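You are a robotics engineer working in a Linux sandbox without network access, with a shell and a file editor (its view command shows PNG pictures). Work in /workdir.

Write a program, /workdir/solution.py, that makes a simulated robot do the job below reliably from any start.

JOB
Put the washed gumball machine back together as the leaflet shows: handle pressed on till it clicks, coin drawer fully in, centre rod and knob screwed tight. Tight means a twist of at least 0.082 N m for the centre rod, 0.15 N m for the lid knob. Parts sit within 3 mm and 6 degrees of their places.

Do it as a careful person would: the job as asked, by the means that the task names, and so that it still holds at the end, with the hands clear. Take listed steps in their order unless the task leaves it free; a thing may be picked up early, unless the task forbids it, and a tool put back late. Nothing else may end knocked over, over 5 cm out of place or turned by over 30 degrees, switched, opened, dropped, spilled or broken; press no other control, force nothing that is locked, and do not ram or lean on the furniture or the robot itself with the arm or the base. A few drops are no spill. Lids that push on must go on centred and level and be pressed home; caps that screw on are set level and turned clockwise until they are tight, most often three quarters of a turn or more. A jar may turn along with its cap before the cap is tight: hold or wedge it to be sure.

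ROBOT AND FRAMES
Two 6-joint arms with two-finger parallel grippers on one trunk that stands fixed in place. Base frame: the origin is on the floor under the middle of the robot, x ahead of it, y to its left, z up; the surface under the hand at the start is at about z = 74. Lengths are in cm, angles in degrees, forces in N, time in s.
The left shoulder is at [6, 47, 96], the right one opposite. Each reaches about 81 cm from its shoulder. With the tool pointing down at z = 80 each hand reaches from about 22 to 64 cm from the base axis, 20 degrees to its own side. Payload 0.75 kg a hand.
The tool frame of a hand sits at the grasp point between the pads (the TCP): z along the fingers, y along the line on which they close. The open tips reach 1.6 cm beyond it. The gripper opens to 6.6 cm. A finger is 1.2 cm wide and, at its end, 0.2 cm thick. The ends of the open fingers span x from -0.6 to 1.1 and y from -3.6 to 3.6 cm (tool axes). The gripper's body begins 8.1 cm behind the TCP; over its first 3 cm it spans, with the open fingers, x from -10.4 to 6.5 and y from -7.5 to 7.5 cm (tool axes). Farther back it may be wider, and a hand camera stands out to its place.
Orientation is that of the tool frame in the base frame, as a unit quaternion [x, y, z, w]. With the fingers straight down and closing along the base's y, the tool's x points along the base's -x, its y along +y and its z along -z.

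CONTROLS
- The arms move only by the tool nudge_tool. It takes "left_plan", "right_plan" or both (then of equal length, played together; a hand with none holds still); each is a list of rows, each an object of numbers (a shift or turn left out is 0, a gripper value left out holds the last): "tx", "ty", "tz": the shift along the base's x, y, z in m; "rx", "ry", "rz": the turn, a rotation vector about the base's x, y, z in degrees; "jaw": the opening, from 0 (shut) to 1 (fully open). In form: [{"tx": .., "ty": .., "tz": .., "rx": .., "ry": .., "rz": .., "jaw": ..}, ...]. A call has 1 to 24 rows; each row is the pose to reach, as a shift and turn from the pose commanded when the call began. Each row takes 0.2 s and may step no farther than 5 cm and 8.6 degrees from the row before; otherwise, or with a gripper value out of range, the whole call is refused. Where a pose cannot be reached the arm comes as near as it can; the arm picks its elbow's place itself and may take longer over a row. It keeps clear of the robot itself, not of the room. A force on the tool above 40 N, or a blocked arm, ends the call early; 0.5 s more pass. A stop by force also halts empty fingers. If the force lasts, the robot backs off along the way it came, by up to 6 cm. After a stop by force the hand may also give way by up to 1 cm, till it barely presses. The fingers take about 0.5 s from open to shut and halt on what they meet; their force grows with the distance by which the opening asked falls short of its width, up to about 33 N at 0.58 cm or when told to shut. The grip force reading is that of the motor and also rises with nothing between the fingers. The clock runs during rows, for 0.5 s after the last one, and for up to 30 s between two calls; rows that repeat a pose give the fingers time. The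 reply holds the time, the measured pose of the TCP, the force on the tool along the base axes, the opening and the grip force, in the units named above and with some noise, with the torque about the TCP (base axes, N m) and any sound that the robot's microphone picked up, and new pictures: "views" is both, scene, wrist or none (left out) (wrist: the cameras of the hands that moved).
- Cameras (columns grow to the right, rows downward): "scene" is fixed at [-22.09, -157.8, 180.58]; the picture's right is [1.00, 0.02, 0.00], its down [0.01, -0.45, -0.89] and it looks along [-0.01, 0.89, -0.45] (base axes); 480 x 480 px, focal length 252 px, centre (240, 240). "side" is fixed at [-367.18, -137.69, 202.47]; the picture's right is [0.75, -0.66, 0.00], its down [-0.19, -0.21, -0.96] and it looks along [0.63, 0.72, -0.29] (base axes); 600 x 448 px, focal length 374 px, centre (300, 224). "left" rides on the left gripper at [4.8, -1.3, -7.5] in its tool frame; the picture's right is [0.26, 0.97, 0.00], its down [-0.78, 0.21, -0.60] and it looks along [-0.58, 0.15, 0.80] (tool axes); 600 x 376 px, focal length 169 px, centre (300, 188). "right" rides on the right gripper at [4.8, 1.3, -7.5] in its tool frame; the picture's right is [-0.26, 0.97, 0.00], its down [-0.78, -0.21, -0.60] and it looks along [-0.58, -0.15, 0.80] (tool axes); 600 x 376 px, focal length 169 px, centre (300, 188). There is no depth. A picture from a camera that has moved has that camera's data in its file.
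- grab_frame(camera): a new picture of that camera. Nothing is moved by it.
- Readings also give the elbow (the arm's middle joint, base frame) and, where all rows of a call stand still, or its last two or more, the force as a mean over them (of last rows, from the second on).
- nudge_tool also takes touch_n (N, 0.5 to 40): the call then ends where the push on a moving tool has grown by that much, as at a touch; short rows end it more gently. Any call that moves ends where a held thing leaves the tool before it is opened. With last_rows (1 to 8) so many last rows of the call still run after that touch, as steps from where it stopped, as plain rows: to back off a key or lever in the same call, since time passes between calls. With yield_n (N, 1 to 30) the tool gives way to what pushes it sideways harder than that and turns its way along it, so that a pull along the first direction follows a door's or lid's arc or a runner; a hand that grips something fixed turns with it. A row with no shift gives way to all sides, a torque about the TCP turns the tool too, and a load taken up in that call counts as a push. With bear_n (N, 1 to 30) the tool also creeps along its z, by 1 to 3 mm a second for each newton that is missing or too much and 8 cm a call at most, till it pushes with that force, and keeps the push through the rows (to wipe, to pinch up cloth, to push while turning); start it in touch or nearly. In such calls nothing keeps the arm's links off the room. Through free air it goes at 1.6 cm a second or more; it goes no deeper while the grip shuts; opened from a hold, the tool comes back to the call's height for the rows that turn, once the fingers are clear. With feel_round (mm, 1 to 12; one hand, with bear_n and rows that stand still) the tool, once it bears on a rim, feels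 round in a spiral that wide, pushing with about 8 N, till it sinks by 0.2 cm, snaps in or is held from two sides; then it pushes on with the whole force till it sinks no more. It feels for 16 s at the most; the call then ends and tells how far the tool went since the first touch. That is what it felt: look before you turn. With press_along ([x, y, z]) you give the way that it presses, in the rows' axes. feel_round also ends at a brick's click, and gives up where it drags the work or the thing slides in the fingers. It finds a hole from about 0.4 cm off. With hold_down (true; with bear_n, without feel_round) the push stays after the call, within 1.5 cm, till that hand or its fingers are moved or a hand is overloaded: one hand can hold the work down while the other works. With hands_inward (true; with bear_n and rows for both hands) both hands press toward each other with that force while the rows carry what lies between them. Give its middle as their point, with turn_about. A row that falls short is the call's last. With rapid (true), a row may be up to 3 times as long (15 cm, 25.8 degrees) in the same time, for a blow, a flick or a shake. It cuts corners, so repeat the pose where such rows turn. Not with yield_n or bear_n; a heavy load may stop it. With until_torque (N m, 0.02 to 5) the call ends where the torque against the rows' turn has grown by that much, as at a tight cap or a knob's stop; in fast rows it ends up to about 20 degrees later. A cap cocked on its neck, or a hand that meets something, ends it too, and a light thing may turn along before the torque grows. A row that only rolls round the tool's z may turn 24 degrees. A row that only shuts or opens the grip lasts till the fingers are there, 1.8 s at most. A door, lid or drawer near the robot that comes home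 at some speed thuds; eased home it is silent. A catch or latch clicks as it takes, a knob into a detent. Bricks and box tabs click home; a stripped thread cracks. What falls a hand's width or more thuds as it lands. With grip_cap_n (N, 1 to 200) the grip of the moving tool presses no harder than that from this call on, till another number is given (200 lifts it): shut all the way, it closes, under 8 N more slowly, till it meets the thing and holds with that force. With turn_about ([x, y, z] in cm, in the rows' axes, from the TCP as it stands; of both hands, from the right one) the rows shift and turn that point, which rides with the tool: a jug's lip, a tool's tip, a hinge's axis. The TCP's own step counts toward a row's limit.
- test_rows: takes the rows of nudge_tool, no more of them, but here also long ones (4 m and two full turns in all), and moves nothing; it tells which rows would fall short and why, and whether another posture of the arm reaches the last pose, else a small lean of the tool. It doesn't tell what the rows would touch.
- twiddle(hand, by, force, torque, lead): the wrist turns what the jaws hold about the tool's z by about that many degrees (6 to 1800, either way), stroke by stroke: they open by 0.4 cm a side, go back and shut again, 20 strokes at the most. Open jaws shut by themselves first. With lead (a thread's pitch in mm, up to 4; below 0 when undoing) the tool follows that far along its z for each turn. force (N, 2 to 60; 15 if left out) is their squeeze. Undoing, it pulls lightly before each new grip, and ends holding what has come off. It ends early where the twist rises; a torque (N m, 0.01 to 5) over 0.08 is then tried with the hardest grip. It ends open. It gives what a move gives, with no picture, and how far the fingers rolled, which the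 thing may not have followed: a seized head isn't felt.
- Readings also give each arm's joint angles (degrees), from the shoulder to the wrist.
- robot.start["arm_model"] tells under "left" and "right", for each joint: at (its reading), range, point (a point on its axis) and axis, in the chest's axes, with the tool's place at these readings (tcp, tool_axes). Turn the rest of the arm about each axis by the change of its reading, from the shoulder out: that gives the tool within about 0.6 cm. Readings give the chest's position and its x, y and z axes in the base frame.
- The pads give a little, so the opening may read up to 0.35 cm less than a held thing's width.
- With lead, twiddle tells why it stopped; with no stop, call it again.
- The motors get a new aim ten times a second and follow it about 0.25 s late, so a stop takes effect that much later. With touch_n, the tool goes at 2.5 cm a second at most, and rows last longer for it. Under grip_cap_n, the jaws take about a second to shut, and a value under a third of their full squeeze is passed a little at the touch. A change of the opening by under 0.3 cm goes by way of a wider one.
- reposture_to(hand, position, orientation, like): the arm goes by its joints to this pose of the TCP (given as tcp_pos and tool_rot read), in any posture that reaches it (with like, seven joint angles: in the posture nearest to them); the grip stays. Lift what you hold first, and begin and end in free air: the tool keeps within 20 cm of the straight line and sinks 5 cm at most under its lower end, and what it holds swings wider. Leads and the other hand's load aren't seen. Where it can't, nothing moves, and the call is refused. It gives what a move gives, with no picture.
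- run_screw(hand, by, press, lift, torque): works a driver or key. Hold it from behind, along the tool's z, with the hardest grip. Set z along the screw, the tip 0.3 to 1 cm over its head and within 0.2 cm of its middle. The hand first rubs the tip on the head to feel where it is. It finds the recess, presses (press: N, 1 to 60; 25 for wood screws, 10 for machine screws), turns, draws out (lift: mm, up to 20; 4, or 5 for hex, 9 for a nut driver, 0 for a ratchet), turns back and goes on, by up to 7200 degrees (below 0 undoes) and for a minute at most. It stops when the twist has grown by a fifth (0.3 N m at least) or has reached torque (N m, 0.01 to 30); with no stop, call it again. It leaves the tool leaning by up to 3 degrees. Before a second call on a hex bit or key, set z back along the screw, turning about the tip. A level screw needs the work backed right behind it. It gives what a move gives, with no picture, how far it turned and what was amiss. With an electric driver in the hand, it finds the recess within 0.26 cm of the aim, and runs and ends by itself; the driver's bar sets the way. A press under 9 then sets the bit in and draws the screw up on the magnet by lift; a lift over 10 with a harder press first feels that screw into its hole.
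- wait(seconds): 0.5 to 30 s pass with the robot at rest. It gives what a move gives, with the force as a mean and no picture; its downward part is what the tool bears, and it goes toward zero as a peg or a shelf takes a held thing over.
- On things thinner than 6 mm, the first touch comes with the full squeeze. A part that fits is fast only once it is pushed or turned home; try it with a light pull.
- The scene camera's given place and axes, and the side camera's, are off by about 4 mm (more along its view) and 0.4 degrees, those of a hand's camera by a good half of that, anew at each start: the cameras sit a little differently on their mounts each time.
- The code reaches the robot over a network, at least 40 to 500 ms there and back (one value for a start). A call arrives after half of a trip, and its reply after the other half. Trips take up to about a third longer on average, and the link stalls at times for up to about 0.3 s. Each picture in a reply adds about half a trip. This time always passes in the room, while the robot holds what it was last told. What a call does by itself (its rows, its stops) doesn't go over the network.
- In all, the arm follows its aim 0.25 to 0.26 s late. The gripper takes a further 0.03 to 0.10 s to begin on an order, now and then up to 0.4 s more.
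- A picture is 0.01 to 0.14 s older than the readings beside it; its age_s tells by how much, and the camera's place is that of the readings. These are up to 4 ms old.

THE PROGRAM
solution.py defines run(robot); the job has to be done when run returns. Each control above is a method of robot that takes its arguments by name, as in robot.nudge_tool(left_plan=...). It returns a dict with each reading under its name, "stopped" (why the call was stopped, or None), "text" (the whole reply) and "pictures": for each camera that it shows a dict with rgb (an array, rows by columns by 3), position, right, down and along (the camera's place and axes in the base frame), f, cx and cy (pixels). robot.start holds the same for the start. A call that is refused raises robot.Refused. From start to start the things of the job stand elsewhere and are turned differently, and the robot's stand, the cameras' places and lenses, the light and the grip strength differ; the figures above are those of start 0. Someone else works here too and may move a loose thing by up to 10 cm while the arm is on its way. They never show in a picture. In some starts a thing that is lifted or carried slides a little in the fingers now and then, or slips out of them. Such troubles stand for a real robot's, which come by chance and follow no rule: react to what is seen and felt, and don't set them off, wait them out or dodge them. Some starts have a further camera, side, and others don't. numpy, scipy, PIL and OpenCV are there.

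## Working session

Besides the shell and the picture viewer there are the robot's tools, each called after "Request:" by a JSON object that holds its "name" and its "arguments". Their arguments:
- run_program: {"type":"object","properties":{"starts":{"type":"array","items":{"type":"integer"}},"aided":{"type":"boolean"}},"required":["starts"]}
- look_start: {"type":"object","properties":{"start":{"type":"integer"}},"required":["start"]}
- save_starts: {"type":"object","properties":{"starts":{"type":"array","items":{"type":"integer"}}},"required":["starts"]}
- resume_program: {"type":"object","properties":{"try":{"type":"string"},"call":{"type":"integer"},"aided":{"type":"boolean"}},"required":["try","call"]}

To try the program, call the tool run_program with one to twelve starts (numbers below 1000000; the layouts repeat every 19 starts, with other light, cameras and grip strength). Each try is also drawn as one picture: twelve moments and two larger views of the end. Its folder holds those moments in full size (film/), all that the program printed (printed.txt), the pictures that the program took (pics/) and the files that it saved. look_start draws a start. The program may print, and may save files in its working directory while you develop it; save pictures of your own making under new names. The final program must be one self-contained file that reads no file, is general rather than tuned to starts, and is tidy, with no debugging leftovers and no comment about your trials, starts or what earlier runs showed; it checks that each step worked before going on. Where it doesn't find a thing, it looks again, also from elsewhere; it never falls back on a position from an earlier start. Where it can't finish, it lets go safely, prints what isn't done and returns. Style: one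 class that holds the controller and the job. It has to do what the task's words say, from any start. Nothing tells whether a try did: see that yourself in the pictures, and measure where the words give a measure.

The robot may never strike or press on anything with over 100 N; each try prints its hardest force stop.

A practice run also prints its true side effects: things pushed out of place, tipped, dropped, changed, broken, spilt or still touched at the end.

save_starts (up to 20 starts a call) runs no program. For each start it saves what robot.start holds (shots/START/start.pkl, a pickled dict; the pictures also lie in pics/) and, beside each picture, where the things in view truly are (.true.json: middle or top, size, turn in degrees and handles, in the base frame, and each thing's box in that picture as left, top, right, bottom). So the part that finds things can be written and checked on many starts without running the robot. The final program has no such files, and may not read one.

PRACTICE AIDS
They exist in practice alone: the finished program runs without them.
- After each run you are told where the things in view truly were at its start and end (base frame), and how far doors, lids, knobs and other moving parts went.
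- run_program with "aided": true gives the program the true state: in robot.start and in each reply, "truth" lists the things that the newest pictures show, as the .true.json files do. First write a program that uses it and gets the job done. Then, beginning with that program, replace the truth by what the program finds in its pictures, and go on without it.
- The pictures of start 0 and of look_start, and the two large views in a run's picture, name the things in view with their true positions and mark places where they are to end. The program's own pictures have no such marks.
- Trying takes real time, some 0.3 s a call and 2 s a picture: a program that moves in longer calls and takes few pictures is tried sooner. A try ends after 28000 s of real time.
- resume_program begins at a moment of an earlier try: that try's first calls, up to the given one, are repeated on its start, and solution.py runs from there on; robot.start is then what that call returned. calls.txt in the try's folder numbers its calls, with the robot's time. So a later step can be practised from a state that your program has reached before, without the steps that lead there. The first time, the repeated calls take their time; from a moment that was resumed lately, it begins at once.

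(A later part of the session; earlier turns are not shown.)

```bash
cd /workdir && cat src/y_job.py src/i_handling.py src/j_fitting.py
```

```text
    # ------------------------------------------------------------ the job

    def free_hand(self, arm, keep='rod'):
        """Takes a held part out of the machine and stands it back where it came from. The rod cannot stand, and is kept."""
        job, name = arm.job, arm.held
        if job and name and norm(self.offset(job)) < job.door.clear + 1.5:
            before = self.tool(arm)
            self.slide(arm, pose(job.body[:3, :3] @ job.door.way * 0.8) @ before, pace=0.3, free=False)
            if norm((self.tool(arm) - before)[:3, 3]) > 0.35:
                self.slide(arm, self.aimed(job, job.door.clear + 2), pace=0.7, free=False)
            else:
                self.new_spot(name, self.tool(arm) @ arm.hold)
                self.lost.add(name)
                name = None
        if name == 'body':
            self.new_spot(name, self.tool(arm) @ arm.hold)
            self.lost.add(name)
        if name not in (None, 'body', keep):
            target = self.homes[name]
            self.put_down(arm, target, postures(arm.side, shift(z=3) @ target @ inverse(arm.hold))[0])
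        elif name != keep and self.tool(arm)[2, 3] < TABLE + 26:
            self.let_go(arm, 1.5, 3)

    def persist(self, step, *arguments):
        """Does a step; after a setback it frees the hands, looks for what was lost and tries again."""
        for setbacks in range(8):
            try:
                if setbacks:
                    for arm in sorted(self.arms.values(), key=lambda arm: bool(arm.held)):
                        self.free_hand(arm)
                if setbacks in (2, 5):
                    self.lost |= {'body', self.under_way} & set(self.lying())
                    self.views = []
                for name in LOOKS:
                    if name in self.lost:
                        self.find(name)
                for name in set(self.lying()) - {'rod'}:
                    self.stand_up(name)
                return step(*arguments)
            except (RuntimeError, ValueError, self.robot.Refused) as trouble:
                self.report(trouble)
        raise RuntimeError('too many setbacks')

    def report(self, trouble):
        print('Setback: %s.' % trouble)

    def assemble(self):
        self.persist(self.survey)
        self.persist(self.map_table)
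        for arm in reversed(self.arms.values()):
            self.persist(self.calibrate, arm)
        for names in STAGES:
            for k, name in enumerate(names):
                self.persist(self.install, name, names[k + 1:])

    def work(self):
        """Does the job, or as much of it as it can, and ends with the hands empty and clear."""
        try:
            self.assemble()
        except RuntimeError:
            print('Not done:', ', '.join(PARTS[name].title for names in STAGES for name in names if name not in self.fitted))
        for arm in self.arms.values():
            try:
                self.free_hand(arm, keep='')
                self.park(arm)
            except (RuntimeError, ValueError, self.robot.Refused) as trouble:
                self.report(trouble)

    # ------------------------------------------------------------ picking up and putting down

    def sight(self, arm, name, doubt=None, needed=True):
        """Takes a picture and gives the part's pose; doubt tells how far it may have been pushed since the last look."""
        if doubt:
            self.new_spot(name, self.where(name), doubt)
        view = arm.view = self.picture(arm)
        if arm.held:
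            self.check_held(view)
        if name in self.turn_evidence and not self.in_machine(name):
            self.check_turn(view, name)
        place, spot = self.measure(view, name), self.spots[name]
        if place is None and name == 'body' and arm.held not in HANGING:
            self.new_spot(name, self.where(name), (0.9, 0.9, 7))
            place = self.measure(view, name)
        if place is None:
            self.spots[name] = spot
            if needed:
                self.absences += [(name, self.where(name)[:3, 3])] * (name != 'body' and (name not in self.homes or self.in_machine(name)))
                self.lose(name, 'is not where it was')
        if not arm.job:
            self.watch(view, name)
        return self.where(name) if place is None else place

    def check_held(self, view, doubt=None):
        arm = self.arms[view.side]
        if not self.measure_held(view, doubt) and arm.gap < 0.6 * arm.held_gap:
            self.lose_hold(arm)

    def take(self, name, plan):
        """Shuts the fingers on a part."""
        arm, grasp, self.views = plan.arm, plan.grasp, []
        if not self.other(arm).held:
            self.park(self.other(arm))
        self.travel(arm, plan.before, grasp.opening)
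        for back in (1.8, 0):
            place = self.sight(arm, name) @ grasp.approach @ inverse(grasp.tool)
            if self.lost and not self.other(arm).held:
                raise RuntimeError('something has been moved')
            self.slide(arm, place @ grasp.tool @ shift(z=-back))
        self.settle(arm, place @ grasp.tool, within=0.08, tries=5)
        self.touched.add(name)
        if grasp.skew:  # gently at first, since a hard pinch on a slant would shoot the part away
            self.grip(arm, 0, 4)
        self.grip(arm, 0, 7 if grasp.skew and arm.gap > grasp.width + 0.25 else 200)
        arm.grasp = grasp
        if not max(-0.45, 0.05 - grasp.width) < arm.gap - grasp.width < (0.8 if name in ('body', 'ring') else 0.35 + abs(grasp.skew) / 18):
            self.absences += [(name, self.where(name)[:3, 3])] * bool(self.in_machine(name))
            self.lose(name, 'was missed')
        pinch = pose(grasp.pinch)
        astray = step_between(pinch, inverse(self.tool(arm)) @ place @ grasp.tool @ pinch)
        if name != 'body':
            astray *= (1, 0, 1, 0, 1, 0)  # the fingers centre and square a light part
        if name == 'ring':
            astray[1] = np.sign(inverse(grasp.tool)[1, 3]) * min(grasp.width - arm.gap, 0) / 2  # a finger may rest on its ledge
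        arm.hold = moved(pinch, astray) @ inverse(grasp.tool @ pinch)
        arm.held, arm.held_gap, arm.clearness = name, arm.gap, 0.6
        if grasp.skew and arm.gap > grasp.width + 0.05:  # it has jammed before it was turned square
            view, unturned = self.picture(arm), step_between(arm.hold, inverse(grasp.approach))
            fits = [self.fit_held(view, hold, spread(0.15, 2.5)) for hold in moved(arm.hold, np.outer(np.linspace(0, 1, 6), unturned))]
            arm.hold = max(fits, key=lambda found: found.evidence).hold

    def pick(self, name, plan):
        arm, way = plan.arm, self.way_out(name)
        home = self.homes.get(name) if self.in_machine(name) else self.where(name)
        self.take(name, plan)
        self.homes[name] = home
        self.turn_evidence.pop(name, None)
        self.slide(arm, pose(way) @ self.tool(arm), pace=1, free=False)
        self.check_held(self.picture(arm), GRIPPED)

    def let_go(self, arm, spare=1.8, back=4):
        """Takes the load off the arm, opens the fingers and backs off."""
        self.follow(arm, self.angles(arm)[None], free=False)
        arm.held = arm.job = None
        self.grip(arm, arm.gap + spare)
        tools = self.tool(arm) @ shift(z=-np.linspace(0, back, 9))
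        within_reach = np.cumprod(leeway(posture_near(arm.side, tools, self.angles(arm))) > -8).sum()
        self.slide(arm, tools[max(within_reach - 1, 0)], free=False)

    def put_down(self, arm, target, near):
        """Stands the held part on the table; near is a posture like the one needed above the target."""
        name = arm.held
        self.travel(arm, posture_near(arm.side, shift(z=3) @ target @ inverse(arm.hold), near))
        self.check_held(self.picture(arm))
        self.slide(arm, shift(z=0.5) @ target @ inverse(arm.hold), pace=1)
        self.slide(arm, shift(z=-0.2) @ target @ inverse(arm.hold), pace=0.3, free=False)
        self.new_spot(name, self.tool(arm) @ arm.hold, (0.4, 0.4, 4), max(PARTS[name].lies, key=lambda lie: lie[2, :3] @ target[2, :3]))
        self.let_go(arm)
        self.sight(arm, name)

    def move(self, name, plan):
        """Puts a part down elsewhere on the table."""
        if not np.isfinite(plan.cost):
            raise RuntimeError('the %s is out of reach' % PARTS[name].title)
        self.pick(name, plan)
        self.put_down(plan.arm, plan.target, plan.there)

    def drag(self, plan):
        """Draws the body over the table by its wall; it is too heavy to lift."""
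        arm = plan.arm
        self.take('body', plan)
        for leg in np.array_split(plan.way[1:], -(-len(plan.way[1:]) // 5)):
            hold, path = arm.hold, [self.angles(arm)]
            for place in leg:
                path.append(posture_near(arm.side, place @ inverse(hold), path[-1]))
            going = self.follow(arm, self.paced(arm, np.array(path), 1), free=False)
            if not (self.measure_held(self.picture(arm), spread(0.3, 0.3, 0.1, 1.5, 1.5, 6)) and going):
                break
        now = self.tool(arm) @ arm.hold
        if 0.7 < norm((leg[-1] - now)[:2, 3]) < 3:
            self.slide(arm, shift(*1.6 * (leg[-1] - now)[:2, 3]) @ self.tool(arm), pace=1, free=False)
        self.new_spot('body', self.tool(arm) @ arm.hold, (0.6, 0.6, 6))
        self.let_go(arm, 2)
        self.sight(arm, 'body')

    def bring_body(self, names):
        """Clears the way and drags the body to where these parts are easy to fit."""
        for _ in range(5):
            station = self.plan_station(names)
            if len(station.way) < 2:
                return
            for name in station.hits:
                self.move(name, self.plan_move(name, station.way[-1], np.c_[station.way[:, :2, 3], np.full(len(station.way), SWEEP)]))
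            plan = self.plan_drag(station.way)
            if len(plan.way) < 2:
                raise RuntimeError('the body is out of reach')
            self.drag(plan)
            if norm((self.where('body') - station.way[-1])[:2, 3]) < 1.5 and abs(heading(inverse(self.where('body')) @ station.way[-1])) < 10:
                return

    def make_room(self, name, body=None):
        """Clears away what hinders taking a part, or fitting it into the body."""
        _, hits, circles = self.hindrances(name, body)
        for other in hits:
            self.move(other, self.plan_move(other, self.where('body'), circles))

    def stand_up(self, name):
        for _ in range(5):
            if not self.tumbled(name):
                return
            self.make_room(name)
            self.move(name, self.plan_move(name, self.where('body')))
        raise RuntimeError('the %s does not stand up' % PARTS[name].title)

    def fetch(self, name):
        """Picks a part up so that it can be fitted; first clears the way, and puts it down in a better place if need be."""
        self.make_room(name, self.where('body'))
        self.make_room(name)
        if not any(np.isfinite(self.fittings(arm, name, self.where('body'))[2]).any() for arm in self.arms.values()):
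            raise RuntimeError('there is no room to fit the %s' % PARTS[name].title)
        for limit in (7, 10, 14, np.inf):
            plan = self.plan_fitting(name, self.where('body'))[0]
            if plan.cost < limit:
                break
            detour = self.plan_move(name, self.where('body'))
            if plan.cost < detour.cost + 2:
                break
            self.move(name, detour)
        if not np.isfinite(plan.cost):
            raise RuntimeError('no grasp takes the %s into the machine' % PARTS[name].title)
        self.setbacks.append((plan.arm.side, plan.grasp.tool.tobytes()))
        self.pick(name, plan)
        job = self.begin_job(name, plan)
        job.arm.hold = job.arm.hold @ spin(Z, job.grasp.about)
        if self.homes.get(name) is not None:
            self.homes[name] = self.homes[name] @ spin(Z, job.grasp.about)
        job.turn = job.turn @ job.seat @ spin(Z, job.grasp.about) @ inverse(job.seat)
        return job

    def begin_job(self, name, plan):
        plan.name, plan.door, plan.seat, plan.body, plan.arm.job = name, ENTRIES[name], PARTS[name].seat, self.where('body'), plan
        return plan

    # ------------------------------------------------------------ putting parts in
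    # A job holds the arm, the part's name, its entry (door) and seat, and the body's frame as that arm's camera sees it,
    # with the turn that suits the hand.

    def aimed(self, job, out, aside=0, tilt=(0, 0, 0)):
        """The tool's pose that has the held part this far out of its seat."""
        nose = carry(job.seat, job.door.nose)
        return job.body @ pose(nose + job.door.way * out + aside, turn(tilt)) @ pose(-nose) @ job.seat @ inverse(job.arm.hold)

    def offset(self, job, point=(0, 0, 0)):
        """Where a point of the held part is from its place in the seat, in the body's axes."""
        return carry(inverse(job.body) @ self.tool(job.arm) @ job.arm.hold, point) - carry(job.seat, point)

    def fit_in_machine(self, view, name, place, doubt):
        """Fits a part that should have this pose on or in the machine."""
        camera = self.camera(view)
        found = fit(view, PARTS[name].model, inverse(camera) @ place, doubt, self.blockers(view, name, inverse(camera) @ place))
        found.place = camera @ found.seen
        return found

    def review(self, job, doubt=(0.15, 0.15, 1.2)):
        """Looks at the held part and the machine."""
        body, guide = self.sight(job.arm, 'body', doubt, needed=False), job.door.guide
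        if guide != 'body':
            found = self.fit_in_machine(job.arm.view, guide, body @ PARTS[guide].seat, spread(0.08, 0.4))
            if found.worth > 0.4:
                body = found.place @ inverse(PARTS[guide].seat)
        job.body = body @ job.turn

    def present(self, job):
        """Brings the held part up to its entry."""
        arm, door, first = job.arm, job.door, job.door.stages[0]
        job.body = self.where('body') @ job.turn
        self.travel(arm, posture_near(arm.side, self.aimed(job, door.clear + 2), job.there))
        self.review(job, None)
        last = max(door.gates, default=door.clear) + first.out + 0.4
        for out in [last + 2.5] * (door.clear > last + 3) + [last]:
            self.slide(arm, self.aimed(job, out, first.aside, first.tilt), pace=1)
            self.review(job, None)

    def attempts(self, job, gate, count=16):
        """Lines the part up before a gate, each time a little aside of the last, and gives that offset."""
        arm, door, first = job.arm, job.door, job.door.stages[0]
        for attempt in range(count):
            a, b = 0.55 * attempt ** 0.55 * np.array([np.cos(2.4 * attempt), np.sin(2.4 * attempt)])
            aside = door.play * (a * np.roll(door.way, 1) + b * np.roll(door.way, 2))
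            for step in door.stages[:-1]:
                self.settle(arm, self.aimed(job, gate + step.out, aside + step.aside, step.tilt), carry(arm.hold, door.nose),
                            step.within, job.body[:3, :3], free=step is first)
            yield aside
            self.slide(arm, self.aimed(job, gate + first.out + 0.3, aside + first.aside, first.tilt), pace=0.5, free=False)
        raise RuntimeError('the %s does not go in' % PARTS[job.name].title)

    def enter(self, job, gate):
        """Tries a gate with short, light pushes till the part goes in."""
        last = job.door.stages[-1]
        for tried, aside in enumerate(self.attempts(job, gate)):
            self.slide(job.arm, self.aimed(job, gate + last.out, aside + last.aside, last.tilt), pace=0.2, free=False)
            for stirred in (False, True):
                if stirred:
                    self.stir(job, gate + last.out, last.aside, last.tilt)
                self.review(job)
                if self.offset(job) @ job.door.way < gate + last.out + last.within + 0.025 * tried:
                    return

    def stir(self, job, out, aside, tilt):
        """Moves the part round in a small spiral while it bears on the machine, so that it drops in."""
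        arm, door, angles = job.arm, job.door, np.linspace(0, 4 * np.pi, 17)[1:, None]
        spiral = np.sin(angles / 4) * (np.cos(angles) * np.roll(door.way, 1) + np.sin(angles) * np.roll(door.way, 2))
        tools = np.array([self.aimed(job, out, aside + np.minimum(2.5 * door.play, 0.3) * way, tilt + twist * door.way)
                          for way, twist in zip(spiral, door.wiggle * np.sin(angles / 2))])
        self.follow(arm, posture_near(arm.side, tools, self.angles(arm)), free=False)

    def push_home(self, job):
        """Slides the part along its way till it stops in its seat."""
        out = self.offset(job) @ job.door.way
        for stop in [s for s in (6, 4, 2, 0.6) if s < out - 0.6] + [-0.3, -0.6, -1]:
            self.slide(job.arm, self.aimed(job, stop), pace=0.4, free=False)
            self.review(job, (0.25, 0.25, 2))
            if stop < 0 and self.offset(job) @ job.door.way < 0.15 - 0.1 * stop:
                return
        if self.offset(job) @ job.door.way > 0.6:
            raise RuntimeError('the %s sticks on its way in' % PARTS[job.name].title)

    def press_on(self, job):
        """Presses the handle on till it clicks, while the other hand holds the body."""
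        arm, helper, clicks = job.arm, self.other(job.arm), self.clicks
        brace = self.plan_brace(helper, self.where('body'), self.angles(arm))
        if not np.isfinite(brace.cost):
            raise RuntimeError('the other hand cannot hold the body')
        self.take('body', brace)
        helper.held = None
        self.review(job, (0.3, 0.3, 3))
        for aside in self.attempts(job, job.door.gates[0]):
            self.slide(arm, self.aimed(job, 0.3, aside), pace=0.2, free=False)
            for force in (5, 9, 14):
                if self.clicks == clicks:
                    self.slide(arm, self.aimed(job, 0, aside), pace=0.3, free=False, force=-force * job.body[:3, :3] @ job.door.way)
            self.handle_clicked = self.clicks > clicks
            if self.handle_clicked:
                break
            self.follow(arm, self.angles(arm)[None], free=False)
            self.review(job, (0.3, 0.3, 3))
        self.let_go(arm, job.door.spare)
        self.let_go(helper, 2)
        self.park(helper)

    # ------------------------------------------------------------ screwing

    def bear_down(self, arm, force):
        self.follow(arm, self.angles(arm)[None], free=False, force=-force * Z)

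    def stroke(self, arm):
        """Turns the gripped part as far as the wrist goes. Tells whether it ran freely."""
        return self.roll(arm, 160 - SIDES[arm.side] * arm.read[5], 8.3, until_torque=0.09)

    def unwind(self, arm):
        self.roll(arm, -60 * int((SIDES[arm.side] * arm.read[5] + 165) / 60))

    def turn_on(self, job):
        """Turns a part that stands on its thread. Tells whether it has caught, so that it resists a light pull."""
        arm = job.arm
        self.bear_down(arm, 4)
        self.stroke(arm)
        self.bear_down(arm, 0)
        before = self.tool(arm)
        self.slide(arm, shift(z=0.7) @ before, pace=0.3, free=False)
        if (self.tool(arm) - before)[2, 3] < 0.38:
            return True
        self.unwind(arm)
        self.face(job)
        return False

    def start_thread(self, job):
        start = THREADS[job.name].start
        for aside in self.attempts(job, start, 8):
            self.slide(job.arm, self.aimed(job, start - 0.3, aside), pace=0.2, free=False)
            if self.turn_on(job):
                return

    def face(self, job):
        """Takes the turn of the seat from the hand, which has rolled."""
        job.turn = spin(Z, heading(inverse(self.where('body')) @ self.tool(job.arm) @ job.arm.hold))
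        self.review(job, (0.3, 0.3, 4))

    def regrip(self, job, out):
        """Opens the fingers, turns the hand back and takes the part again, which stands this far out of its seat."""
        arm, name, hold = job.arm, job.name, job.arm.hold
        self.bear_down(arm, 0)
        arm.held = None
        self.grip(arm, arm.gap + 1.3)
        self.unwind(arm)
        self.face(job)
        found = self.fit_in_machine(arm.view, name, job.body @ shift(z=out) @ job.seat, spread(0.1, 0.1, 0.15, 0.3, 0.3, 3))
        middle = carry(found.place if found.worth > 0.4 else job.body @ job.seat, Z * job.grasp.tool[2, 3])
        arm.hold = inverse(job.grasp.tool) @ spin(Z, heading(job.grasp.tool @ hold))
        goal = self.aimed(job, max(out - 0.15, 0.25))
        goal[:2, 3] += middle[:2] - carry(goal, CENTRED * (1, 1, 0))[:2]
        self.settle(arm, goal, CENTRED, (0.07, 0.07, 0.12), tries=4)
        self.grip(arm, 0)
        if not -0.3 < arm.gap - job.grasp.width < 0.3:
            self.lose(name, 'is not on its thread')
        arm.held = name

    def screw(self, job):
        """Screws the part down stroke by stroke, till it stands a slow twist that is greater than the one asked for."""
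        arm, thread, stops = job.arm, THREADS[job.name], 0
        for strokes in range(1, 25):
            self.regrip(job, max(0.5 - 0.085 * strokes, 0))
            self.bear_down(arm, 3)
            if stops == thread.stops:
                if not self.roll(arm, 25, 1, until_torque=thread.proof):
                    return
                stops -= 1
            elif self.stroke(arm):
                stops = 0
            else:
                self.roll(arm, min(thread.brisk_turn, 168 - SIDES[arm.side] * arm.read[5]))
                stops += 1
        raise RuntimeError('the %s does not get tight' % PARTS[job.name].title)

    # ------------------------------------------------------------ one part after the other

    def locate_in_machine(self, view, name, body, twist):
        """Fits a part at its seat, allowing for its lying askew, part of the way out or turned by about twist."""
        door, seat = ENTRIES[name], PARTS[name].seat
        tilts = [turn(6 * way) for way in (X, -X, Y, -Y)] if name not in (*SIDE_PARTS, 'rod') else []
        guesses = [pose(door.way * out) @ seat for out in (0, 0.6, 1.2, door.clear)]
        guesses += [pose(Z * 0.45) @ seat @ pose(rotation=t) for t in tilts]
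        fits = [self.fit_in_machine(view, name, body @ guess, spread(0.12, 0.12, 0.12, 1.5, 1.5, twist)) for guess in guesses]
        return max(fits, key=lambda found: found.evidence + 0.06 * found.weight * (found is fits[0]))

    def inspect(self, arm, name, turned, twist=1.5, looks=range(3)):
        """Looks for a part in the machine, from where the hand is (look 0) and from elsewhere. If it is there, that becomes
        its spot. Gives the step from its seat to it, or None; turned is the turn of that seat in the body."""
        seat, best = turned @ PARTS[name].seat, None
        for look in looks:
            if look:
                body = self.where('body')
                self.look_at(arm, carry(body @ seat, Z), body[:3, :3] @ ENTRIES[name].way * (name in SIDE_PARTS))
            self.update_machine(name)
            body = self.sight(arm, 'body', (0.3, 0.3, 3), needed=False)
            self.update_machine()
            found = self.locate_in_machine(arm.view, name, body @ turned, twist)
            found.miss = step_between(body @ seat, found.place)
            if convincing(found) and (best is None or found.worth > best.worth or is_home(name, found.miss)):
                best = found
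                if is_home(name, best.miss):
                    break
        if best:
            self.spot_in_machine(name, moved(self.where('body') @ seat, best.miss))
            return best.miss

    def find_in_machine(self, name):
        """Looks whether a lost part lies in the machine; if it has dropped right into its place, it counts as fitted."""
        arm = min(self.arms.values(), key=lambda arm: norm((shoulder(arm.side) - self.where('body')[:3, 3])[:2]) + 99 * bool(arm.held))
        spot = self.spots[name]
        self.spot_in_machine(name, self.where('body') @ PARTS[name].seat)
        self.lost.discard(name)
        self.park(self.other(arm))
        miss = self.inspect(arm, name, np.eye(4), 1.5 if name in SIDE_PARTS else 25, (1, 2))
        if miss is None:
            self.spots[name] = spot
            self.lost.add(name)
        elif is_home(name, miss) and name not in THREADS and (name != 'handle' or self.handle_clicked):
            self.count_in(name)
        return miss is not None

    def count_in(self, name):
        self.fitted.append(name)
        self.lost.discard(name)
        self.update_machine()

    def update_machine(self, *more):
        self.machine = sampled(join(PARTS['body'].shape, *[placed(PARTS[n].seat, PARTS[n].shape) for n in {*self.fitted, *more}]), 0.4)

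    def look_at(self, arm, target, facing):
        """Takes the camera to a new place from which it sees the target, best from where that is facing.
        Tells whether there is such a place."""
        q, eyes = self.viewpoints(arm, target, [15, 19, 24], [30, 45, 60, 75])
        if len(q):
            sight, now = unit(eyes - target), unit(carry(self.tool(arm), arm.mount[:3, 3]) - target)
            cost = self.effort(arm, q) + 0.15 * norm(eyes - target) + 4 * (angle_between(sight, now) < 25) - 3 * sight @ facing
            self.travel(arm, q[cost.argmin()], OPEN)
        return len(q) > 0

    def install(self, name, following):
        """Takes a part from where it lies to its place in the machine, which is first placed to suit it and those following."""
        if name in self.fitted:
            return
        if name in (*SIDE_PARTS, 'wheel') and not self.in_machine(name):
            self.bring_body([name, *following])
        self.under_way = name
        job = self.screw_in(name) if name in THREADS else self.bring_in(name)
        if name == 'handle':
            self.press_on(job)
        else:
            if name not in THREADS:
                self.push_home(job)
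            self.let_go(job.arm, job.door.spare, 6 if name == 'rod' else 4)
        self.spot_in_machine(name, self.where('body') @ job.turn @ job.seat)
        miss = self.inspect(job.arm, name, job.turn)
        if miss is None:
            self.lose(name, 'is not in its place')
        if not is_home(name, miss):
            raise RuntimeError('the %s lies askew' % PARTS[name].title)
        self.count_in(name)

    def bring_in(self, name):
        """Takes a part, unless a hand still has it, through the narrow places on its way."""
        job = next((arm.job for arm in self.arms.values() if arm.held == name), None) or self.fetch(name)
        self.present(job)
        for gate in job.door.gates if name != 'handle' else ():
            self.enter(job, gate)
        return job

    def screw_in(self, name):
        """Starts a part on its thread and screws it tight."""
        start, there = THREADS[name].start, (inverse(self.where('body') @ PARTS[name].seat) @ self.where(name))[:3, 3]
        job = None if name in self.lying() and norm(there[:2]) < 0.4 and -0.3 < there[2] < start + 0.3 else self.bring_in(name)
        if job and job.grasp.lean:
            self.settle(job.arm, self.aimed(job, start + 0.2), job.arm.hold[:3, 3], (0.05, 0.05, 0.12))
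            self.slide(job.arm, self.aimed(job, start - 0.3), pace=0.2, free=False)
            self.review(job)
            if norm(self.offset(job) - Z * start) > 0.4:
                raise RuntimeError('the %s does not stand on its thread' % PARTS[name].title)
            self.spot_in_machine(name, self.where('body') @ job.turn @ shift(z=start) @ job.seat)
            self.let_go(job.arm, back=5)
            job = None
        standing, job = job is None, job or self.take_from_above(name)
        if not (standing and self.turn_on(job)):
            self.start_thread(job)
        self.screw(job)
        return job

    def take_from_above(self, name):
        """Grips a part that stands on its thread, with the wrist's axis in line with it."""
        upright, plans = GRASPS[name][GRASPS[name].final & (GRASPS[name].lean == 0)], []
        for arm in self.arms.values():
            tools = (self.where(name) @ upright.tool)[None]
            q, cost = (v[0] for v in self.stances(arm, name, tools, upright.opening, Z, ['body'] + self.fitted))
            cost += np.nan_to_num(SIDES[arm.side] * q[:, 0, 5] / 100 + stiffness_cost(q[:, 0]))
            plans.append(SimpleNamespace(arm=arm, grasp=upright[cost.argmin()], before=q[cost.argmin(), 1], cost=cost.min()))
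        plan = min(plans, key=lambda plan: plan.cost)
        if not np.isfinite(plan.cost):
            raise RuntimeError('the %s cannot be reached from above' % PARTS[name].title)
        self.take(name, plan)
        job = self.begin_job(name, plan)
        job.there = self.angles(job.arm)
        self.face(job)
        return job
```

```bash
cd /workdir && for s in 1 2 4; do echo == $s; grep -v -E "head pan|   fit |offset|examine" runs/033_start$s/notes.txt | grep -E "TEST|END|FAILED|setup|SETBACK|etback|out of reach|lost|not " | cut -c1-220 | head -60; done
```

```text
== 1
[152 c46 p18] TEST handle [1]
[195 c65 p21] setup the handle slipped out of the fingers
[346 c125 p37] END handle
[346 c125 p37] TEST knob [1]
[428 c166 p47] setup the lid knob is out of reach
[438 c170 p47] END knob
[438 c170 p47] TEST plate [1, 2]
[510 c206 p55] setup the coin plate slipped out of the fingers
[648 c268 p70] END plate
[648 c268 p70] TEST chute [1]
[789 c334 p83] setup the chute slipped out of the fingers
[894 c370 p93] END chute
[894 c370 p93] TEST rod []
[987 c423 p104] setup the centre rod slipped out of the fingers
[1034 c440 p110] TROUBLE the centre rod is out of reach move < move < fetch < fetch < bring_in
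[1047 c443 p110] TROUBLE the centre rod is out of reach move < move < fetch < fetch < bring_in
[1115 c465 p116] TROUBLE the centre rod is out of reach move < move < fetch < fetch < bring_in
[1130 c468 p116] TROUBLE the centre rod is out of reach move < move < fetch < fetch < bring_in
[1136 c471 p116] TROUBLE the centre rod is out of reach move < move < fetch < fetch < bring_in
[1207 c492 p123] TROUBLE the centre rod is out of reach move < move < fetch < fetch < bring_in
[1220 c495 p123] TROUBLE the centre rod is out of reach move < move < fetch < fetch < bring_in
[1225 c498 p123] TROUBLE the centre rod is out of reach move < move < fetch < fetch < bring_in
[1225 c498 p123] FAILED rod
[1225 c498 p123] END rod
== 2
[180 c52 p19] TEST handle [1, 4]
[263 c89 p29] setup the handle is out of reach
[273 c93 p29] END handle
[273 c93 p29] TEST knob [1, 2]
[423 c162 p47] setup the lid knob slipped out of the fingers
[574 c223 p65] END knob
[574 c223 p65] TEST drawer [1, 4]
[739 c298 p85] setup the coin drawer is out of reach
[783 c320 p90] END drawer
[783 c320 p90] TEST rod []
[838 c349 p98] setup the centre rod slipped out of the fingers
[1220 c510 p127] END rod
== 4
[138 c47 p18] TEST handle [3]
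[210 c80 p27] setup the handle slipped out of the fingers
[378 c154 p47] END handle
[378 c154 p47] TEST chute [4]
[444 c193 p57] setup the chute is out of reach
[452 c197 p57] END chute
[452 c197 p57] TEST handle [2]
[484 c210 p60] setup the handle slipped out of the fingers
[570 c249 p70] END handle
[570 c249 p70] TEST chute [2, 3]
[627 c278 p78] setup the chute slipped out of the fingers
[793 c334 p94] END chute
[793 c334 p94] TEST rod []
[852 c370 p102] setup the centre rod slipped out of the fingers
[889 c386 p108] TROUBLE the centre rod is out of reach move < move < fetch < fetch < bring_in
[901 c389 p108] TROUBLE the centre rod is out of reach move < move < fetch < fetch < bring_in
[946 c409 p116] TROUBLE the centre rod is out of reach move < move < fetch < fetch < bring_in
[960 c412 p116] TROUBLE the centre rod is out of reach move < move < fetch < fetch < bring_in
[966 c415 p116] TROUBLE the centre rod is out of reach move < move < fetch < fetch < bring_in
[1020 c434 p124] TROUBLE the centre rod is out of reach move < move < fetch < fetch < bring_in
[1032 c437 p124] TROUBLE the centre rod is out of reach move < move < fetch < fetch < bring_in
[1037 c440 p124] TROUBLE the centre rod is out of reach move < move < fetch < fetch < bring_in
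[1037 c440 p124] FAILED rod
[1037 c440 p124] END rod
```

```bash
cd /workdir && cat src/h_planning.py src/f_holds.py
```

```text
    # ------------------------------------------------------------ choosing grasps and places

    @contextmanager
    def supposing(self, cleared=(), fitted=()):
        """Plans as if some loose parts were cleared away and others fitted."""
        before = self.ignored, self.fitted
        self.ignored, self.fitted = [*self.ignored, *cleared], [*self.fitted, *fitted]
        try:
            yield
        finally:
            self.ignored, self.fitted = before

    def stances(self, arm, name, tools, openings, way=4 * Z, close=(), body=None, careful=True):
        """For tool poses (places by grasps): the postures at them, backed off from them and shifted by way, and their cost."""
        q = postures(arm.side, np.stack([tools, tools @ shift(z=-4), pose(np.reshape(way, (-1, 1, 3))) @ tools], 2))
        room = np.where(np.nan_to_num(np.abs(q - q[..., :1, :]).max((-1, -2)), nan=99) < 60, leeway(q).min(-1), -99)
        cost = 4 * np.exp(-np.maximum(room, 0) / 9) + 3 * (q[..., 0, 4] < 0) + 0.0001 * q[..., 0, 3] ** 2
        cost = np.where(room > 1.5, cost, np.inf)
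        q, cost = np.where((cost[0] <= cost[1])[..., None, None], q[0], q[1]), cost.min(0)
        tips = carry(tools, [(-0.1, 0, 1.56), (0.85, 0, 1.56)])[..., 2].min(-1) - np.abs(tools[..., 2, 1]) * openings / 2
        cost[tips < self.estimate[36] - 0.1] = np.inf
        obstacles = self.obstacles([name], close, body) if careful else self.obstacles(PARTS, ())[1:]
        for opening in np.unique(openings):
            good = np.isfinite(cost) & (openings == opening)
            if good.any():
                free = self.clearance(arm, q[good], hand_balls(arm.side, opening), obstacles, alone=True)[1].min((1, 2))
                cost[good] += np.where(free > 0.2, 3 * np.exp(-np.maximum(free, 0) / 0.7), np.inf)
        return q, cost

    def takings(self, arm, name, places, choice, body=None):
        """Stances for taking a part from the table, or from where it lies askew in the machine."""
        close = ['body'] + self.fitted if self.in_machine(name) else []
        q, cost = self.stances(arm, name, places[:, None] @ choice.approach, choice.opening, self.way_out(name), close, body)
        return q, cost + choice.cost

    def way_out(self, name):
        """The shift that frees a part from where it lies."""
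        if not self.in_machine(name):
            return Z * (5 if name == 'rod' else 3)
        body, door = self.where('body'), ENTRIES[name]
        out = (inverse(body) @ self.where(name) - PARTS[name].seat)[:3, 3] @ door.way
        return body[:3, :3] @ door.way * max(door.clear + 2 - out, 2)

    def fittings(self, arm, name, body):
        """For each final grasp of a part: the best turn of its seat, the postures there, and their cost."""
        choice, door, turns, seat = GRASPS[name][GRASPS[name].final], ENTRIES[name], symmetries(name), PARTS[name].seat
        machine, way = ['body'] + self.fitted, door.way * (door.clear + 2)
        q, cost = self.stances(arm, name, (body @ turns @ seat)[:, None] @ choice.tool, choice.opening, body[:3, :3] @ way, machine, body)
        cost[self.room_for(name, body @ pose(np.outer([0, 0.5, 1], way)) @ seat, machine).min() < 0.4] = np.inf
        cost += np.nan_to_num(stiffness_cost(q[..., 0, :]) / 2)
        if name in THREADS:
            cost += np.nan_to_num(SIDES[arm.side] * q[..., 0, 5] / 150 + 1) * (choice.lean == 0)
        if name == 'handle':
            for n, k in zip(*np.nonzero(np.isfinite(cost))):
                cost[n, k] += max(self.plan_brace(self.other(arm), body, q[n, k, 0]).cost - 6, 0)
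        best, each = cost.argmin(0), np.arange(len(choice))
        return turns[best], q[best, each], cost[best, each]

    def plan_brace(self, arm, body, busy):
        """How this arm can hold the body by its wall while the other one has the posture busy."""
        choice = GRASPS['body'][GRASPS['body'].tool[:, 1, 3] > -3]
        q, cost = (v[0] for v in self.stances(arm, 'body', (body @ choice.tool)[None], choice.opening, Z, self.fitted, body))
        cost += choice.cost + 3 * (np.abs(choice.tool[:, 0, 3]) > 3)
        theirs, sizes = arm_balls(self.other(arm).side, busy, hand_balls(self.other(arm).side, 4))
        for k in np.flatnonzero(np.isfinite(cost)):
            own, radii = arm_balls(arm.side, q[k], hand_balls(arm.side, 3))
            apart = (norm(own[..., None, :] - theirs) - sizes - radii[:, None]).min()
            cost[k] += 8 * np.exp(2 - apart) if apart > 2 else np.inf
        k = cost.argmin()
        return SimpleNamespace(arm=arm, grasp=choice[k], postures=q[k], before=q[k, 1], cost=cost[k])

    def plan_fitting(self, name, body, places=None):
        """For each place of a part, the cheapest way to take it from there into the machine in one grasp."""
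        places, choice = self.where(name)[None] if places is None else places, GRASPS[name][GRASPS[name].final]
        plans = [SimpleNamespace(cost=np.inf)] * len(places)
        for arm in self.arms.values():
            turns, there, cost = self.fittings(arm, name, body)
            cost += [self.setbacks.count((arm.side, grasp.tool.tobytes())) for grasp in choice]
            good = np.argsort(cost + choice.cost)[:min(np.isfinite(cost).sum(), 5000 // len(places))]
            q, total = self.takings(arm, name, places, choice[good]) if len(good) else ((), ())
            for n, row in enumerate(total):
                k = (row + cost[good]).argmin()
                if row[k] + cost[good[k]] < plans[n].cost:
                    plans[n] = SimpleNamespace(arm=arm, grasp=choice[good[k]], before=q[n, k, 1], turn=turns[good[k]],
                                               there=there[good[k], 2], cost=row[k] + cost[good[k]])
        return plans

    def room_for(self, name, places, skip=()):
        """How far a part would be from other things at each of these places."""
        balls = balls_of(PARTS[name].solids)
        points = carry(places, balls[:, :3])
        return np.min([(distance_to(block, carry(inverse(place), points)) - balls[:, 3]).min(-1)
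                       for place, block, _ in self.obstacles([name, *skip])[1:]], 0)

    def plan_move(self, name, body, avoid=np.zeros((0, 3))):
        """The best way to put a part down elsewhere, from where it can go into the machine; avoid lists circles (x, y, radius).
        A tumbled part is brought as near to standing as one grasp allows."""
        lies = [lie for lie in PARTS[name].lies if (self.tumbled(name) if is_tumbled(lie) else name != 'rod')]
        plans = (self.plan_laying(name, lie, body, avoid) for lie in lies)
        return next((plan for plan in plans if np.isfinite(plan.cost)), SimpleNamespace(cost=np.inf))

    def plan_laying(self, name, lie, body, avoid):
        x, y, angle = self.random.uniform((22, -60, 0), (66, 60, 360), (3000, 3)).T
        places, size = shift(x, y, self.estimate[36]) @ spin(Z, angle), max(PARTS[name].reach, LOOKS[name].radius)
        near, far = np.sort([norm(places[:, :2, 3] - shoulder(side)[:2]) for side in SIDES], 0)
        places = places[(near > 22) & (near < 62) & self.on_table(places, size)]
        room = np.minimum(self.room_for(name, places @ lie), (norm(places[:, None, :2, 3] - avoid[:, :2]) - avoid[:, 2]).min(1, initial=99) - size)
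        keep = np.flatnonzero(room > 1.5)[:700 if name in SIDE_PARTS and not is_tumbled(lie) else 200]
        if not len(keep):
            return SimpleNamespace(cost=np.inf)
        places, plans = places[keep] @ lie, []
        if is_tumbled(lie) and name != 'rod':
            righting = GRASPS[name][np.abs(GRASPS[name].lean) < 55]
            later = np.min([self.takings(arm, name, places, righting)[1].min(1) for arm in self.arms.values()], 0)
        else:
            later = [plan.cost for plan in self.plan_fitting(name, body, places)]
        later = np.minimum(later, 14 + 0.1 * np.abs(places[:, 1, 3]))
        later += 3 * np.exp(-room[keep] / 2) + 0.02 * norm((places - self.where(name))[:, :3, 3])
        for arm in self.arms.values():
            q, cost = (v[0] for v in self.takings(arm, name, self.where(name)[None], GRASPS[name]))
            good = np.argsort(cost)[:min(np.isfinite(cost).sum(), 24)]
            best = np.argsort(later + np.maximum(norm(places[:, :2, 3] - shoulder(arm.side)[:2]) - 60, 0) ** 2 / 12)[:150]
            if len(good):
                there, total = self.stances(arm, name, places[best, None] @ GRASPS[name].tool[good], GRASPS[name].opening[good])
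                total += cost[good] + later[best, None]
                n, k = np.unravel_index(total.argmin(), total.shape)
                plans.append(SimpleNamespace(arm=arm, grasp=GRASPS[name][good[k]], before=q[good[k], 1], target=places[best[n]],
                                             there=there[n, k, 2], cost=total[n, k]))
        return min(plans, key=lambda plan: plan.cost, default=SimpleNamespace(cost=np.inf))

    def hindrances(self, name, body=None):
        """What it costs at best to take a part, or to fit it into the body at this pose, if loose parts may be cleared away.
        Also gives those parts, and circles to keep them out of."""
        def best():
            options = [(arm, *self.fittings(arm, name, body)[1:]) if body is not None else
                       (arm, *[v[0] for v in self.takings(arm, name, self.where(name)[None], GRASPS[name])]) for arm in self.arms.values()]
            return min(((cost.min(), arm, q[cost.argmin()]) for arm, q, cost in options), key=lambda option: option[0])

        cost = best()[0]
        loose = [other for other in self.lying() if other not in (name, 'body', 'rod', 'rest', *self.ignored)]
        with self.supposing(loose):
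            cleared, arm, q = best() if cost > 5 else (cost, None, None)
            if cleared + 4 >= cost:
                return cost, [], np.zeros((0, 3))
            busy = [(arm, q)]
            if name == 'handle' and body is not None:
                busy.append((self.other(arm), self.plan_brace(self.other(arm), body, q[0]).postures))
        balls = [np.c_[arm_balls(arm.side, q, hand_balls(arm.side, 5))] for arm, postures in busy for q in postures]
        if body is not None:
            door = ENTRIES[name]
            balls += [balls_at(name, body @ pose(door.way * out) @ PARTS[name].seat) for out in np.linspace(0, door.clear + 2, 3)]
        balls = np.concatenate(balls)
        hits = [other for other in loose if self.gap_to(other, balls[:, :3], balls[:, 3]) < 1]
        return cleared + 2.5 * len(hits), hits, balls[balls[:, 2] - balls[:, 3] < TABLE + 10][:, [0, 1, 3]]

    def shut_in(self, name, body):
        """By how much a part is harder to take with the machine at this pose than without it."""
        if name in self.ignored or norm((self.where(name) - body)[:2, 3]) > 26:
            return 0
        beside, alone = (min(self.takings(arm, name, self.where(name)[None], GRASPS[name], there)[1].min(initial=25)
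                             for arm in self.arms.values()) for there in (body, shift(z=-99) @ body))
        return max(beside - alone - 1, 0)

    def ease_of_fitting(self, name, bodies):
        """Rough cost of fitting a part for each pose of the body, with a price for having to put it down on the way."""
        choice, door, costs = GRASPS[name][GRASPS[name].final], ENTRIES[name], []
        for arm in self.arms.values():
            taking = np.minimum(self.takings(arm, name, self.where(name)[None], choice)[1], 5 + choice.cost)
            fitting = self.stances(arm, name, (bodies @ PARTS[name].seat)[:, None] @ choice.tool, choice.opening,
                                   bodies[:, :3, :3] @ door.way * (door.clear + 2), careful=False)[1]
            costs.append((taking + fitting).min(1))
        return np.minimum(np.min(costs, 0), 30)

    def gap_to(self, name, middles, radii):
        """How far a part is from a set of balls, or from each of several sets."""
        own = carry(inverse(self.where(name)), middles)
        return np.min([(distance_to(block, own) - radii).min(-1) for block in PARTS[name].solids], 0)

    def in_the_way(self, bodies):
        """For each loose part, whether the body with what is fitted to it would come too near it at these poses."""
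        balls = np.concatenate([balls_at(name, PARTS[name].seat) for name in ['body'] + self.fitted])
        balls = balls[balls[:, 2] < 4]
        return {name: self.gap_to(name, carry(bodies, balls[:, :3]), balls[:, 3]) < (2.8 if name in ('globe', 'rest') else 1.8)
                for name in self.lying() if name != 'body'}

    def plan_station(self, names):
        """Where the body should stand for fitting these parts: its poses on the way there, and the parts in that way."""
        now, sides = self.where('body'), [name for name in names if name in SIDE_PARTS]
        x, y, angle = grid(np.arange(31, 58, 2.5), np.arange(-21, 22, 3.5), np.arange(-180, 180, 15) if sides else [0, -20, 20])
        steps = np.r_[np.zeros((1, 3)), np.c_[x - now[0, 3], y - now[1, 3], angle]]
        bodies = shift(*steps[:, :2].T) @ now @ spin(Z, steps[:, 2])
        near, far = np.sort([norm(bodies[:, :2, 3] - shoulder(side)[:2]) for side in SIDES], 0)
        cost = (np.maximum(near - 51, 0) ** 2 / 6 + np.maximum(far - 59, 0) ** 2 / 20) * (0.25 if sides else 1)
        cost += 0.04 * norm(steps[:, :2]) + 0.006 * np.abs(steps[:, 2]) + steps.any(1) * (2.5 + 99 * ~self.on_table(bodies, 7))
        for name in SIDE_PARTS:
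            if name not in self.fitted:
                cost += self.ease_of_fitting(name, bodies) * (1 if name in names else 0.15)
        blocked = self.in_the_way(bodies)
        rough = cost + sum((20 if name in ('rest', 'rod') else 2.5) * hit for name, hit in blocked.items()) * steps.any(1)
        best = SimpleNamespace(cost=np.inf)
        for k in np.argsort(rough)[:120]:
            if rough[k] >= best.cost:
                break
            part, ways = np.linspace(0, 1, 2 + int(norm(steps[k, :2]) / 1.5 + abs(steps[k, 2]) / 10)) if k else np.zeros(1), []
            for turned in (part, np.clip(2 * part - 1, 0, 1), np.clip(2 * part, 0, 1)):
                way = shift(*np.outer(steps[k, :2], part)) @ now @ spin(Z, turned * steps[k, 2])
                hits = [name for name, hit in self.in_the_way(way).items() if hit[1:].sum() > hit[0] * min(3, len(way) - 1)]
                ways.append(SimpleNamespace(cost=cost[k] + sum(20 if name in ('rest', 'rod') else 2.5 for name in hits), way=way, hits=hits))
            station = min(ways, key=lambda option: option.cost)
            for n, name in enumerate(names):
                with self.supposing(station.hits, names[:n]):
                    if station.cost < best.cost:
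                        station.cost += self.shut_in(name, bodies[k])
                    if station.cost < best.cost and name in sides:
                        station.cost += np.clip(self.hindrances(name, bodies[k])[0] - 3, 0, 20)
            best = min(best, station, key=lambda option: option.cost)
        return best

    def plan_drag(self, way):
        """The grasp on the body's wall that takes it farthest along its way."""
        plans, choice = [], GRASPS['body']
        choice = choice[choice.tool[:, 1, 3] > -3] if 'chute' in self.fitted else choice
        for arm in self.arms.values():
            tools = way[:, None] @ choice.tool
            q, cost = self.stances(arm, 'body', tools, choice.opening, Z, self.fitted, careful=False)
            cost[0] = self.stances(arm, 'body', tools[:1], choice.opening, Z, self.fitted)[1][0]
            smooth = np.abs(np.diff(q[:, :, 0], axis=0, prepend=q[:1, :, 0])).max(-1) < 40
            good = np.cumprod(np.isfinite(cost) & smooth, 0).astype(bool)
            total = np.where(good, cost + stiffness_cost(q[:, :, 0]), 0).max(0) + choice.cost + 20 * (1 - good.mean(0)) + 99 * ~good[1]
            k = total.argmin()
            plans.append(SimpleNamespace(arm=arm, grasp=choice[k], before=q[0, k, 1], way=way[good[:, k]], cost=total[k]))
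        return min(plans, key=lambda plan: plan.cost)

    def on_table(self, places, radius):
        return look_up(self.table_room, ((places[:, :2, 3] - CELLS[0, 0, :2]) / CELL)[:, ::-1]) >= radius


# ---------------------------------------------------------------- how the parts are held and put in

ROUND, FLATS = np.arange(0, 360, 20), np.arange(30, 390, 60)
CENTRED = np.array([0.08, 0, 0.8])  # a pinch on the wrist's axis, for what is screwed
TIPS = np.array([0.37, 0, 1.25])  # a pinch for what lies very low
LEANS = np.array([-58, -50, -40, -25, -10, 0, 10, 20, 30, 40, 47])
LOW, UPRIGHT, SKEWS = LEANS[:2], LEANS[2:], (0, -22, 22)


def grasps(contact, width, azimuths, leans=LEANS, about=(0,), skews=(0,), best=5, spare=1.8, final=True, pinch=PINCH,
           extra=0.0):
    """Grasps in a part's frame. The fingertips meet at contact and close along y turned by the azimuth; the hand
    leans away from its camera's side; about repeats all that round the part's axis. The hand may approach skewed,
    and then turns the part as it shuts. Only final grasps can fit the part."""
    about, azimuth, lean, skew = grid(about, azimuths, leans, skews)
    fields = dict(tool=(4, 4), approach=(4, 4), pinch=3, cost=(), width=(), opening=(), about=(), lean=(), skew=(), final=())
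    found = np.recarray(len(lean), [(name, bool if name == 'final' else float, shape) for name, shape in fields.items()])
    found.tool, found.approach = (spin(Z, about) @ pose(contact) @ spin(Z, azimuth + k * skew) @ spin(Y, 180 + lean) @ pose(-pinch)
                                  for k in (0, 1))
    found.cost = np.minimum(((lean - best) / 25) ** 2, np.abs(lean - best) / 15) + np.abs(skew) / 6 + extra
    found.width, found.opening = width, np.minimum(width + spare + 0.6 * (skew != 0), OPEN)
    found.final, found.pinch, found.about, found.lean, found.skew = final, pinch, about, lean, skew
    return found


def hub_grasps(height, width, leans):
    return [grasps((0, 0, height), width, ROUND, leans), grasps((0, 0, height), width, ROUND, np.setdiff1d(LEANS, leans), final=False)]


def all_round(contact, width, azimuth, leans=np.arange(-180, 180, 15)):
    """Grasps from round one closing line, for a part that has tumbled."""
    return np.concatenate([grasps(contact, width, [azimuth + 90 - 90 * s], s * leans, spare=1.6, final=False, pinch=TIPS, extra=3)
                           for s in (1, -1)])


GRASPS = {name: np.concatenate(families).view(np.recarray) for name, families in dict(
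    body=[grasps((0, 5.15, 7.2), 0.7, [0, 180], np.r_[UPRIGHT, 54, 60], about=[0, 90, 180, 270], spare=2.3)],
    drawer=[grasps((3.2, 0, 1.45), 1.12, [0], [25, 30, 35, 40, 45], best=38),
            grasps((-1.2, 0, 1.4), 3.96, [0, 180], skews=SKEWS, final=False),
            grasps((-3.9, 0, 1.6), 0.3, [90, 270], UPRIGHT, final=False),
            grasps((3.5, 0, 1.45), 1.12, [180], LOW, skews=(0, -22, 22, -40, 40), final=False, extra=1),
            grasps((-3, 0, 1.5), 3.96, [0], LOW, skews=(0, -20, 20, -35, 35), final=False, extra=1),
            grasps((-1.05, 1.5, 1.5), 5.99, [270], LOW, final=False, extra=5),
            grasps((-1.05, -1.5, 1.5), 5.99, [90], LOW, final=False, extra=5), all_round((-2.3, 0, 1.1), 3.96, 0)],
    chute=[grasps((0, -0.1, 1.4), 3.1, [270], [25, 30, 35, 40, 45], best=35),
           grasps((0, -0.2, 1.5), 3.1, [270], LEANS[5:], skews=SKEWS, final=False),
           grasps((0, -0.2, 1.5), 3.1, [90], LEANS[:6], skews=SKEWS, final=False),
           grasps((0, 1.31, 1.9), 5, [90, 270], spare=1.6, final=False),
           grasps((0, 1.31, 3), 0.38, [0, 180], skews=SKEWS, final=False),
           all_round((0, 1.31, 1.9), 5, 90), all_round((0, -0.2, 1.3), 3.1, 270, np.arange(60, 140, 15))],
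    plate=[grasps((0, 1.66, 1.25), 3, [90], [30, 35, 40, 45], best=42),
           grasps((0, 1.66, 1.25), 3, [90, 270], skews=SKEWS, final=False),
           grasps((0, 1.66, 1.3), 1.33, [0, 180], spare=1.3, final=False), all_round((0, 0.5, 0.25), 5, 90)],
    handle=[grasps((0, 0, 1.75), 3.8, [90], [25, 30, 35, 40, 45], about=[0, 180], best=36),
            grasps((0, 0, 1.75), 3.8, [90, 270], final=False),
            grasps((0, 0, 1.85), 1.08, [0, 180], skews=(0, -25, 25, -45, 45), final=False), all_round((0, 0, 1.65), 3.8, 90)],
    wheel=hub_grasps(1.75, 2.78, UPRIGHT), baffle=hub_grasps(1.1, 2.26, UPRIGHT), lid=hub_grasps(1.95, 2.64, UPRIGHT[:5]),
    rod=[grasps((0, 0, 10), 1.21, FLATS, [0], best=0, pinch=CENTRED),
         grasps((0, 0, 10), 1.21, FLATS, [-62, -54, -47, -40, -30, -20, 58], skews=(0, -18, 18), best=0, extra=2.5),
         grasps((0, 0, 10), 1.4, [0], [-62, -54, -47, -40], pinch=TIPS, extra=3), all_round((0, 0, 7), 1.4, 180, np.arange(45, 140, 15))],
    ring=[grasps((0, 5.24, height), 0.45, [0, 180], leans, about=ROUND, spare=1.6)
          for height, leans in ((1.55, [-10, 0, 10]), (1.65, [-40, -25, 20, 30, 40, 47]))],
    globe=[grasps((0, 3.85, 9.75), 0.3, [0, 180], np.r_[UPRIGHT, 54], about=ROUND, spare=2.2)],
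    knob=[grasps((0, 0, 1.05), 2.56, ROUND, [0], pinch=CENTRED), grasps((0, 0, 0.9), 2.56, ROUND, final=False),
          all_round((0, 0, 0.85), 2.56, 90)]).items()}


def stage(out, aside=(0, 0, 0), tilt=(0, 0, 0), within=0.05):
    """A pose on the way in: how far the nose is before the entry, its offset and tilt, and its tolerance (body's axes)."""
    return SimpleNamespace(out=out, aside=np.array(aside), tilt=np.array(tilt), within=np.array(within))


def entry(way, gates, play, clear=0, nose=(0, 0, 0), stages=None, guide='body', spare=1.2, wiggle=0):
    """From its seat a part comes out along way (body's frame); it passes narrow places at the gates and is free beyond
    them and clear. Its nose (own frame) goes in first, with about this play, by these stages. Guide is the part that
    it has to be lined up with, spare how far the fingers may open on it, and wiggle how far it is turned to find a notch."""
    stages = stages or [stage(0.17, within=0.05 + 0.07 * np.abs(way)), stage(-0.45, within=0.25)]
    return SimpleNamespace(way=way, gates=gates, play=np.array(play), clear=max([clear] + gates), nose=nose, stages=stages,
                           guide=guide, spare=spare, wiggle=wiggle)


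DOWN_THE_FACE = [stage(0.75, (0, -0.25, 0), within=(0.2, 0.15, 0.3)),
                 stage(0.25, (0, -0.25, 0), within=(0.15, 0.15, 0.12)),
                 stage(0.2, (0, 0.1, 0), within=(0.04, 0.17, 0.12)),
                 stage(-0.4, (0, 0.1, 0), within=0.22)]
CORNER_FIRST = [stage(0.2, (0, -0.25, -0.3), (0, -7, 4.5), (0.15, 0.12, 0.1)),
                stage(-0.17, (0, -0.25, -0.3), (0, -7, 4.5), (0.08, 0.2, 0.2)),
                stage(-0.17, (0, 0.3, 0.6), (0, -7, 4.5), (0.15, 0.25, 0.25)),
                stage(-0.8, (0, 0.25, 0.95), (0, -1, 2), 0.55)]
EDGE_FIRST = [stage(0.25, (0, -0.55, 0), (-5, 0, 0), (0.1, 0.15, 0.15)),
              stage(-0.3, (0, -0.55, 0), (-5, 0, 0), (0.15, 0.2, 0.15)),
              stage(-0.35, (0, 0.4, 0), (-5, 0, 0), (0.2, 0.35, 0.2)),
              stage(-0.9, (0, 0.3, 0), within=0.5)]
LEVEL = (0.11, 0.11, 0)
ENTRIES = dict(
    drawer=entry(X, [5.71], (0, 0.1, 0.1), nose=(-4.05, 1.98, 2.19), stages=CORNER_FIRST),
    chute=entry(Z, [8], (0.12, 0, 0), nose=(0, 1.5, 0), stages=DOWN_THE_FACE),
    plate=entry(Z, [4.6], (0.12, 0, 0), nose=(0, -2.4, 0), stages=DOWN_THE_FACE, spare=0.4),
    handle=entry(-Y, [0.9], (0.08, 0, 0.08), stages=[stage(0.4, within=(0.05, 0.15, 0.05)), stage(-0.6)], guide='plate'),
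    wheel=entry(Z, [2.8, 2], LEVEL), baffle=entry(Z, [0.8], LEVEL, wiggle=6), rod=entry(Z, [2.1], LEVEL),
    ring=entry(Z, [0.4], LEVEL, 13.4), globe=entry(Z, [0.9], (0.2, 0.2, 0), 12.7, (0, 4.8, 0), EDGE_FIRST),
    lid=entry(Z, [2, 0.7], LEVEL, 3, guide='rod'), knob=entry(Z, [], LEVEL, 0.7, guide='rod'))
# A thread starts this far above its seat. So many strokes must stop, each followed by a brisk turn in which the fingers
# may slip, before the part is tried with the proof torque (N m).
THREADS = dict(rod=SimpleNamespace(start=0.6, stops=1, brisk_turn=0, proof=0.14),
               knob=SimpleNamespace(start=0.7, stops=3, brisk_turn=45, proof=0.16))
HANGING = ('ring', 'globe')  # held by their wall, so that they sag in the fingers
HUBBED = ('wheel', 'baffle')  # held by a round hub, so that they may twist in the fingers


def symmetries(name):
    """The turns of the body's frame that leave the part's seat as it is."""
    seat = PARTS[name].seat
    return seat @ spin(Z, np.arange(0, 360, 20 if name == 'rod' else PARTS[name].period or 20)) @ inverse(seat)


def is_home(name, miss):
    """Whether a part that is this step away from its seat counts as in place."""
    period = PARTS[name].period
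    turned = period and name not in THREADS and abs(wrap(miss[5], period)) > 5
    return norm(miss[:3]) < 0.3 and norm(miss[3:5]) < 3.5 and not turned
```

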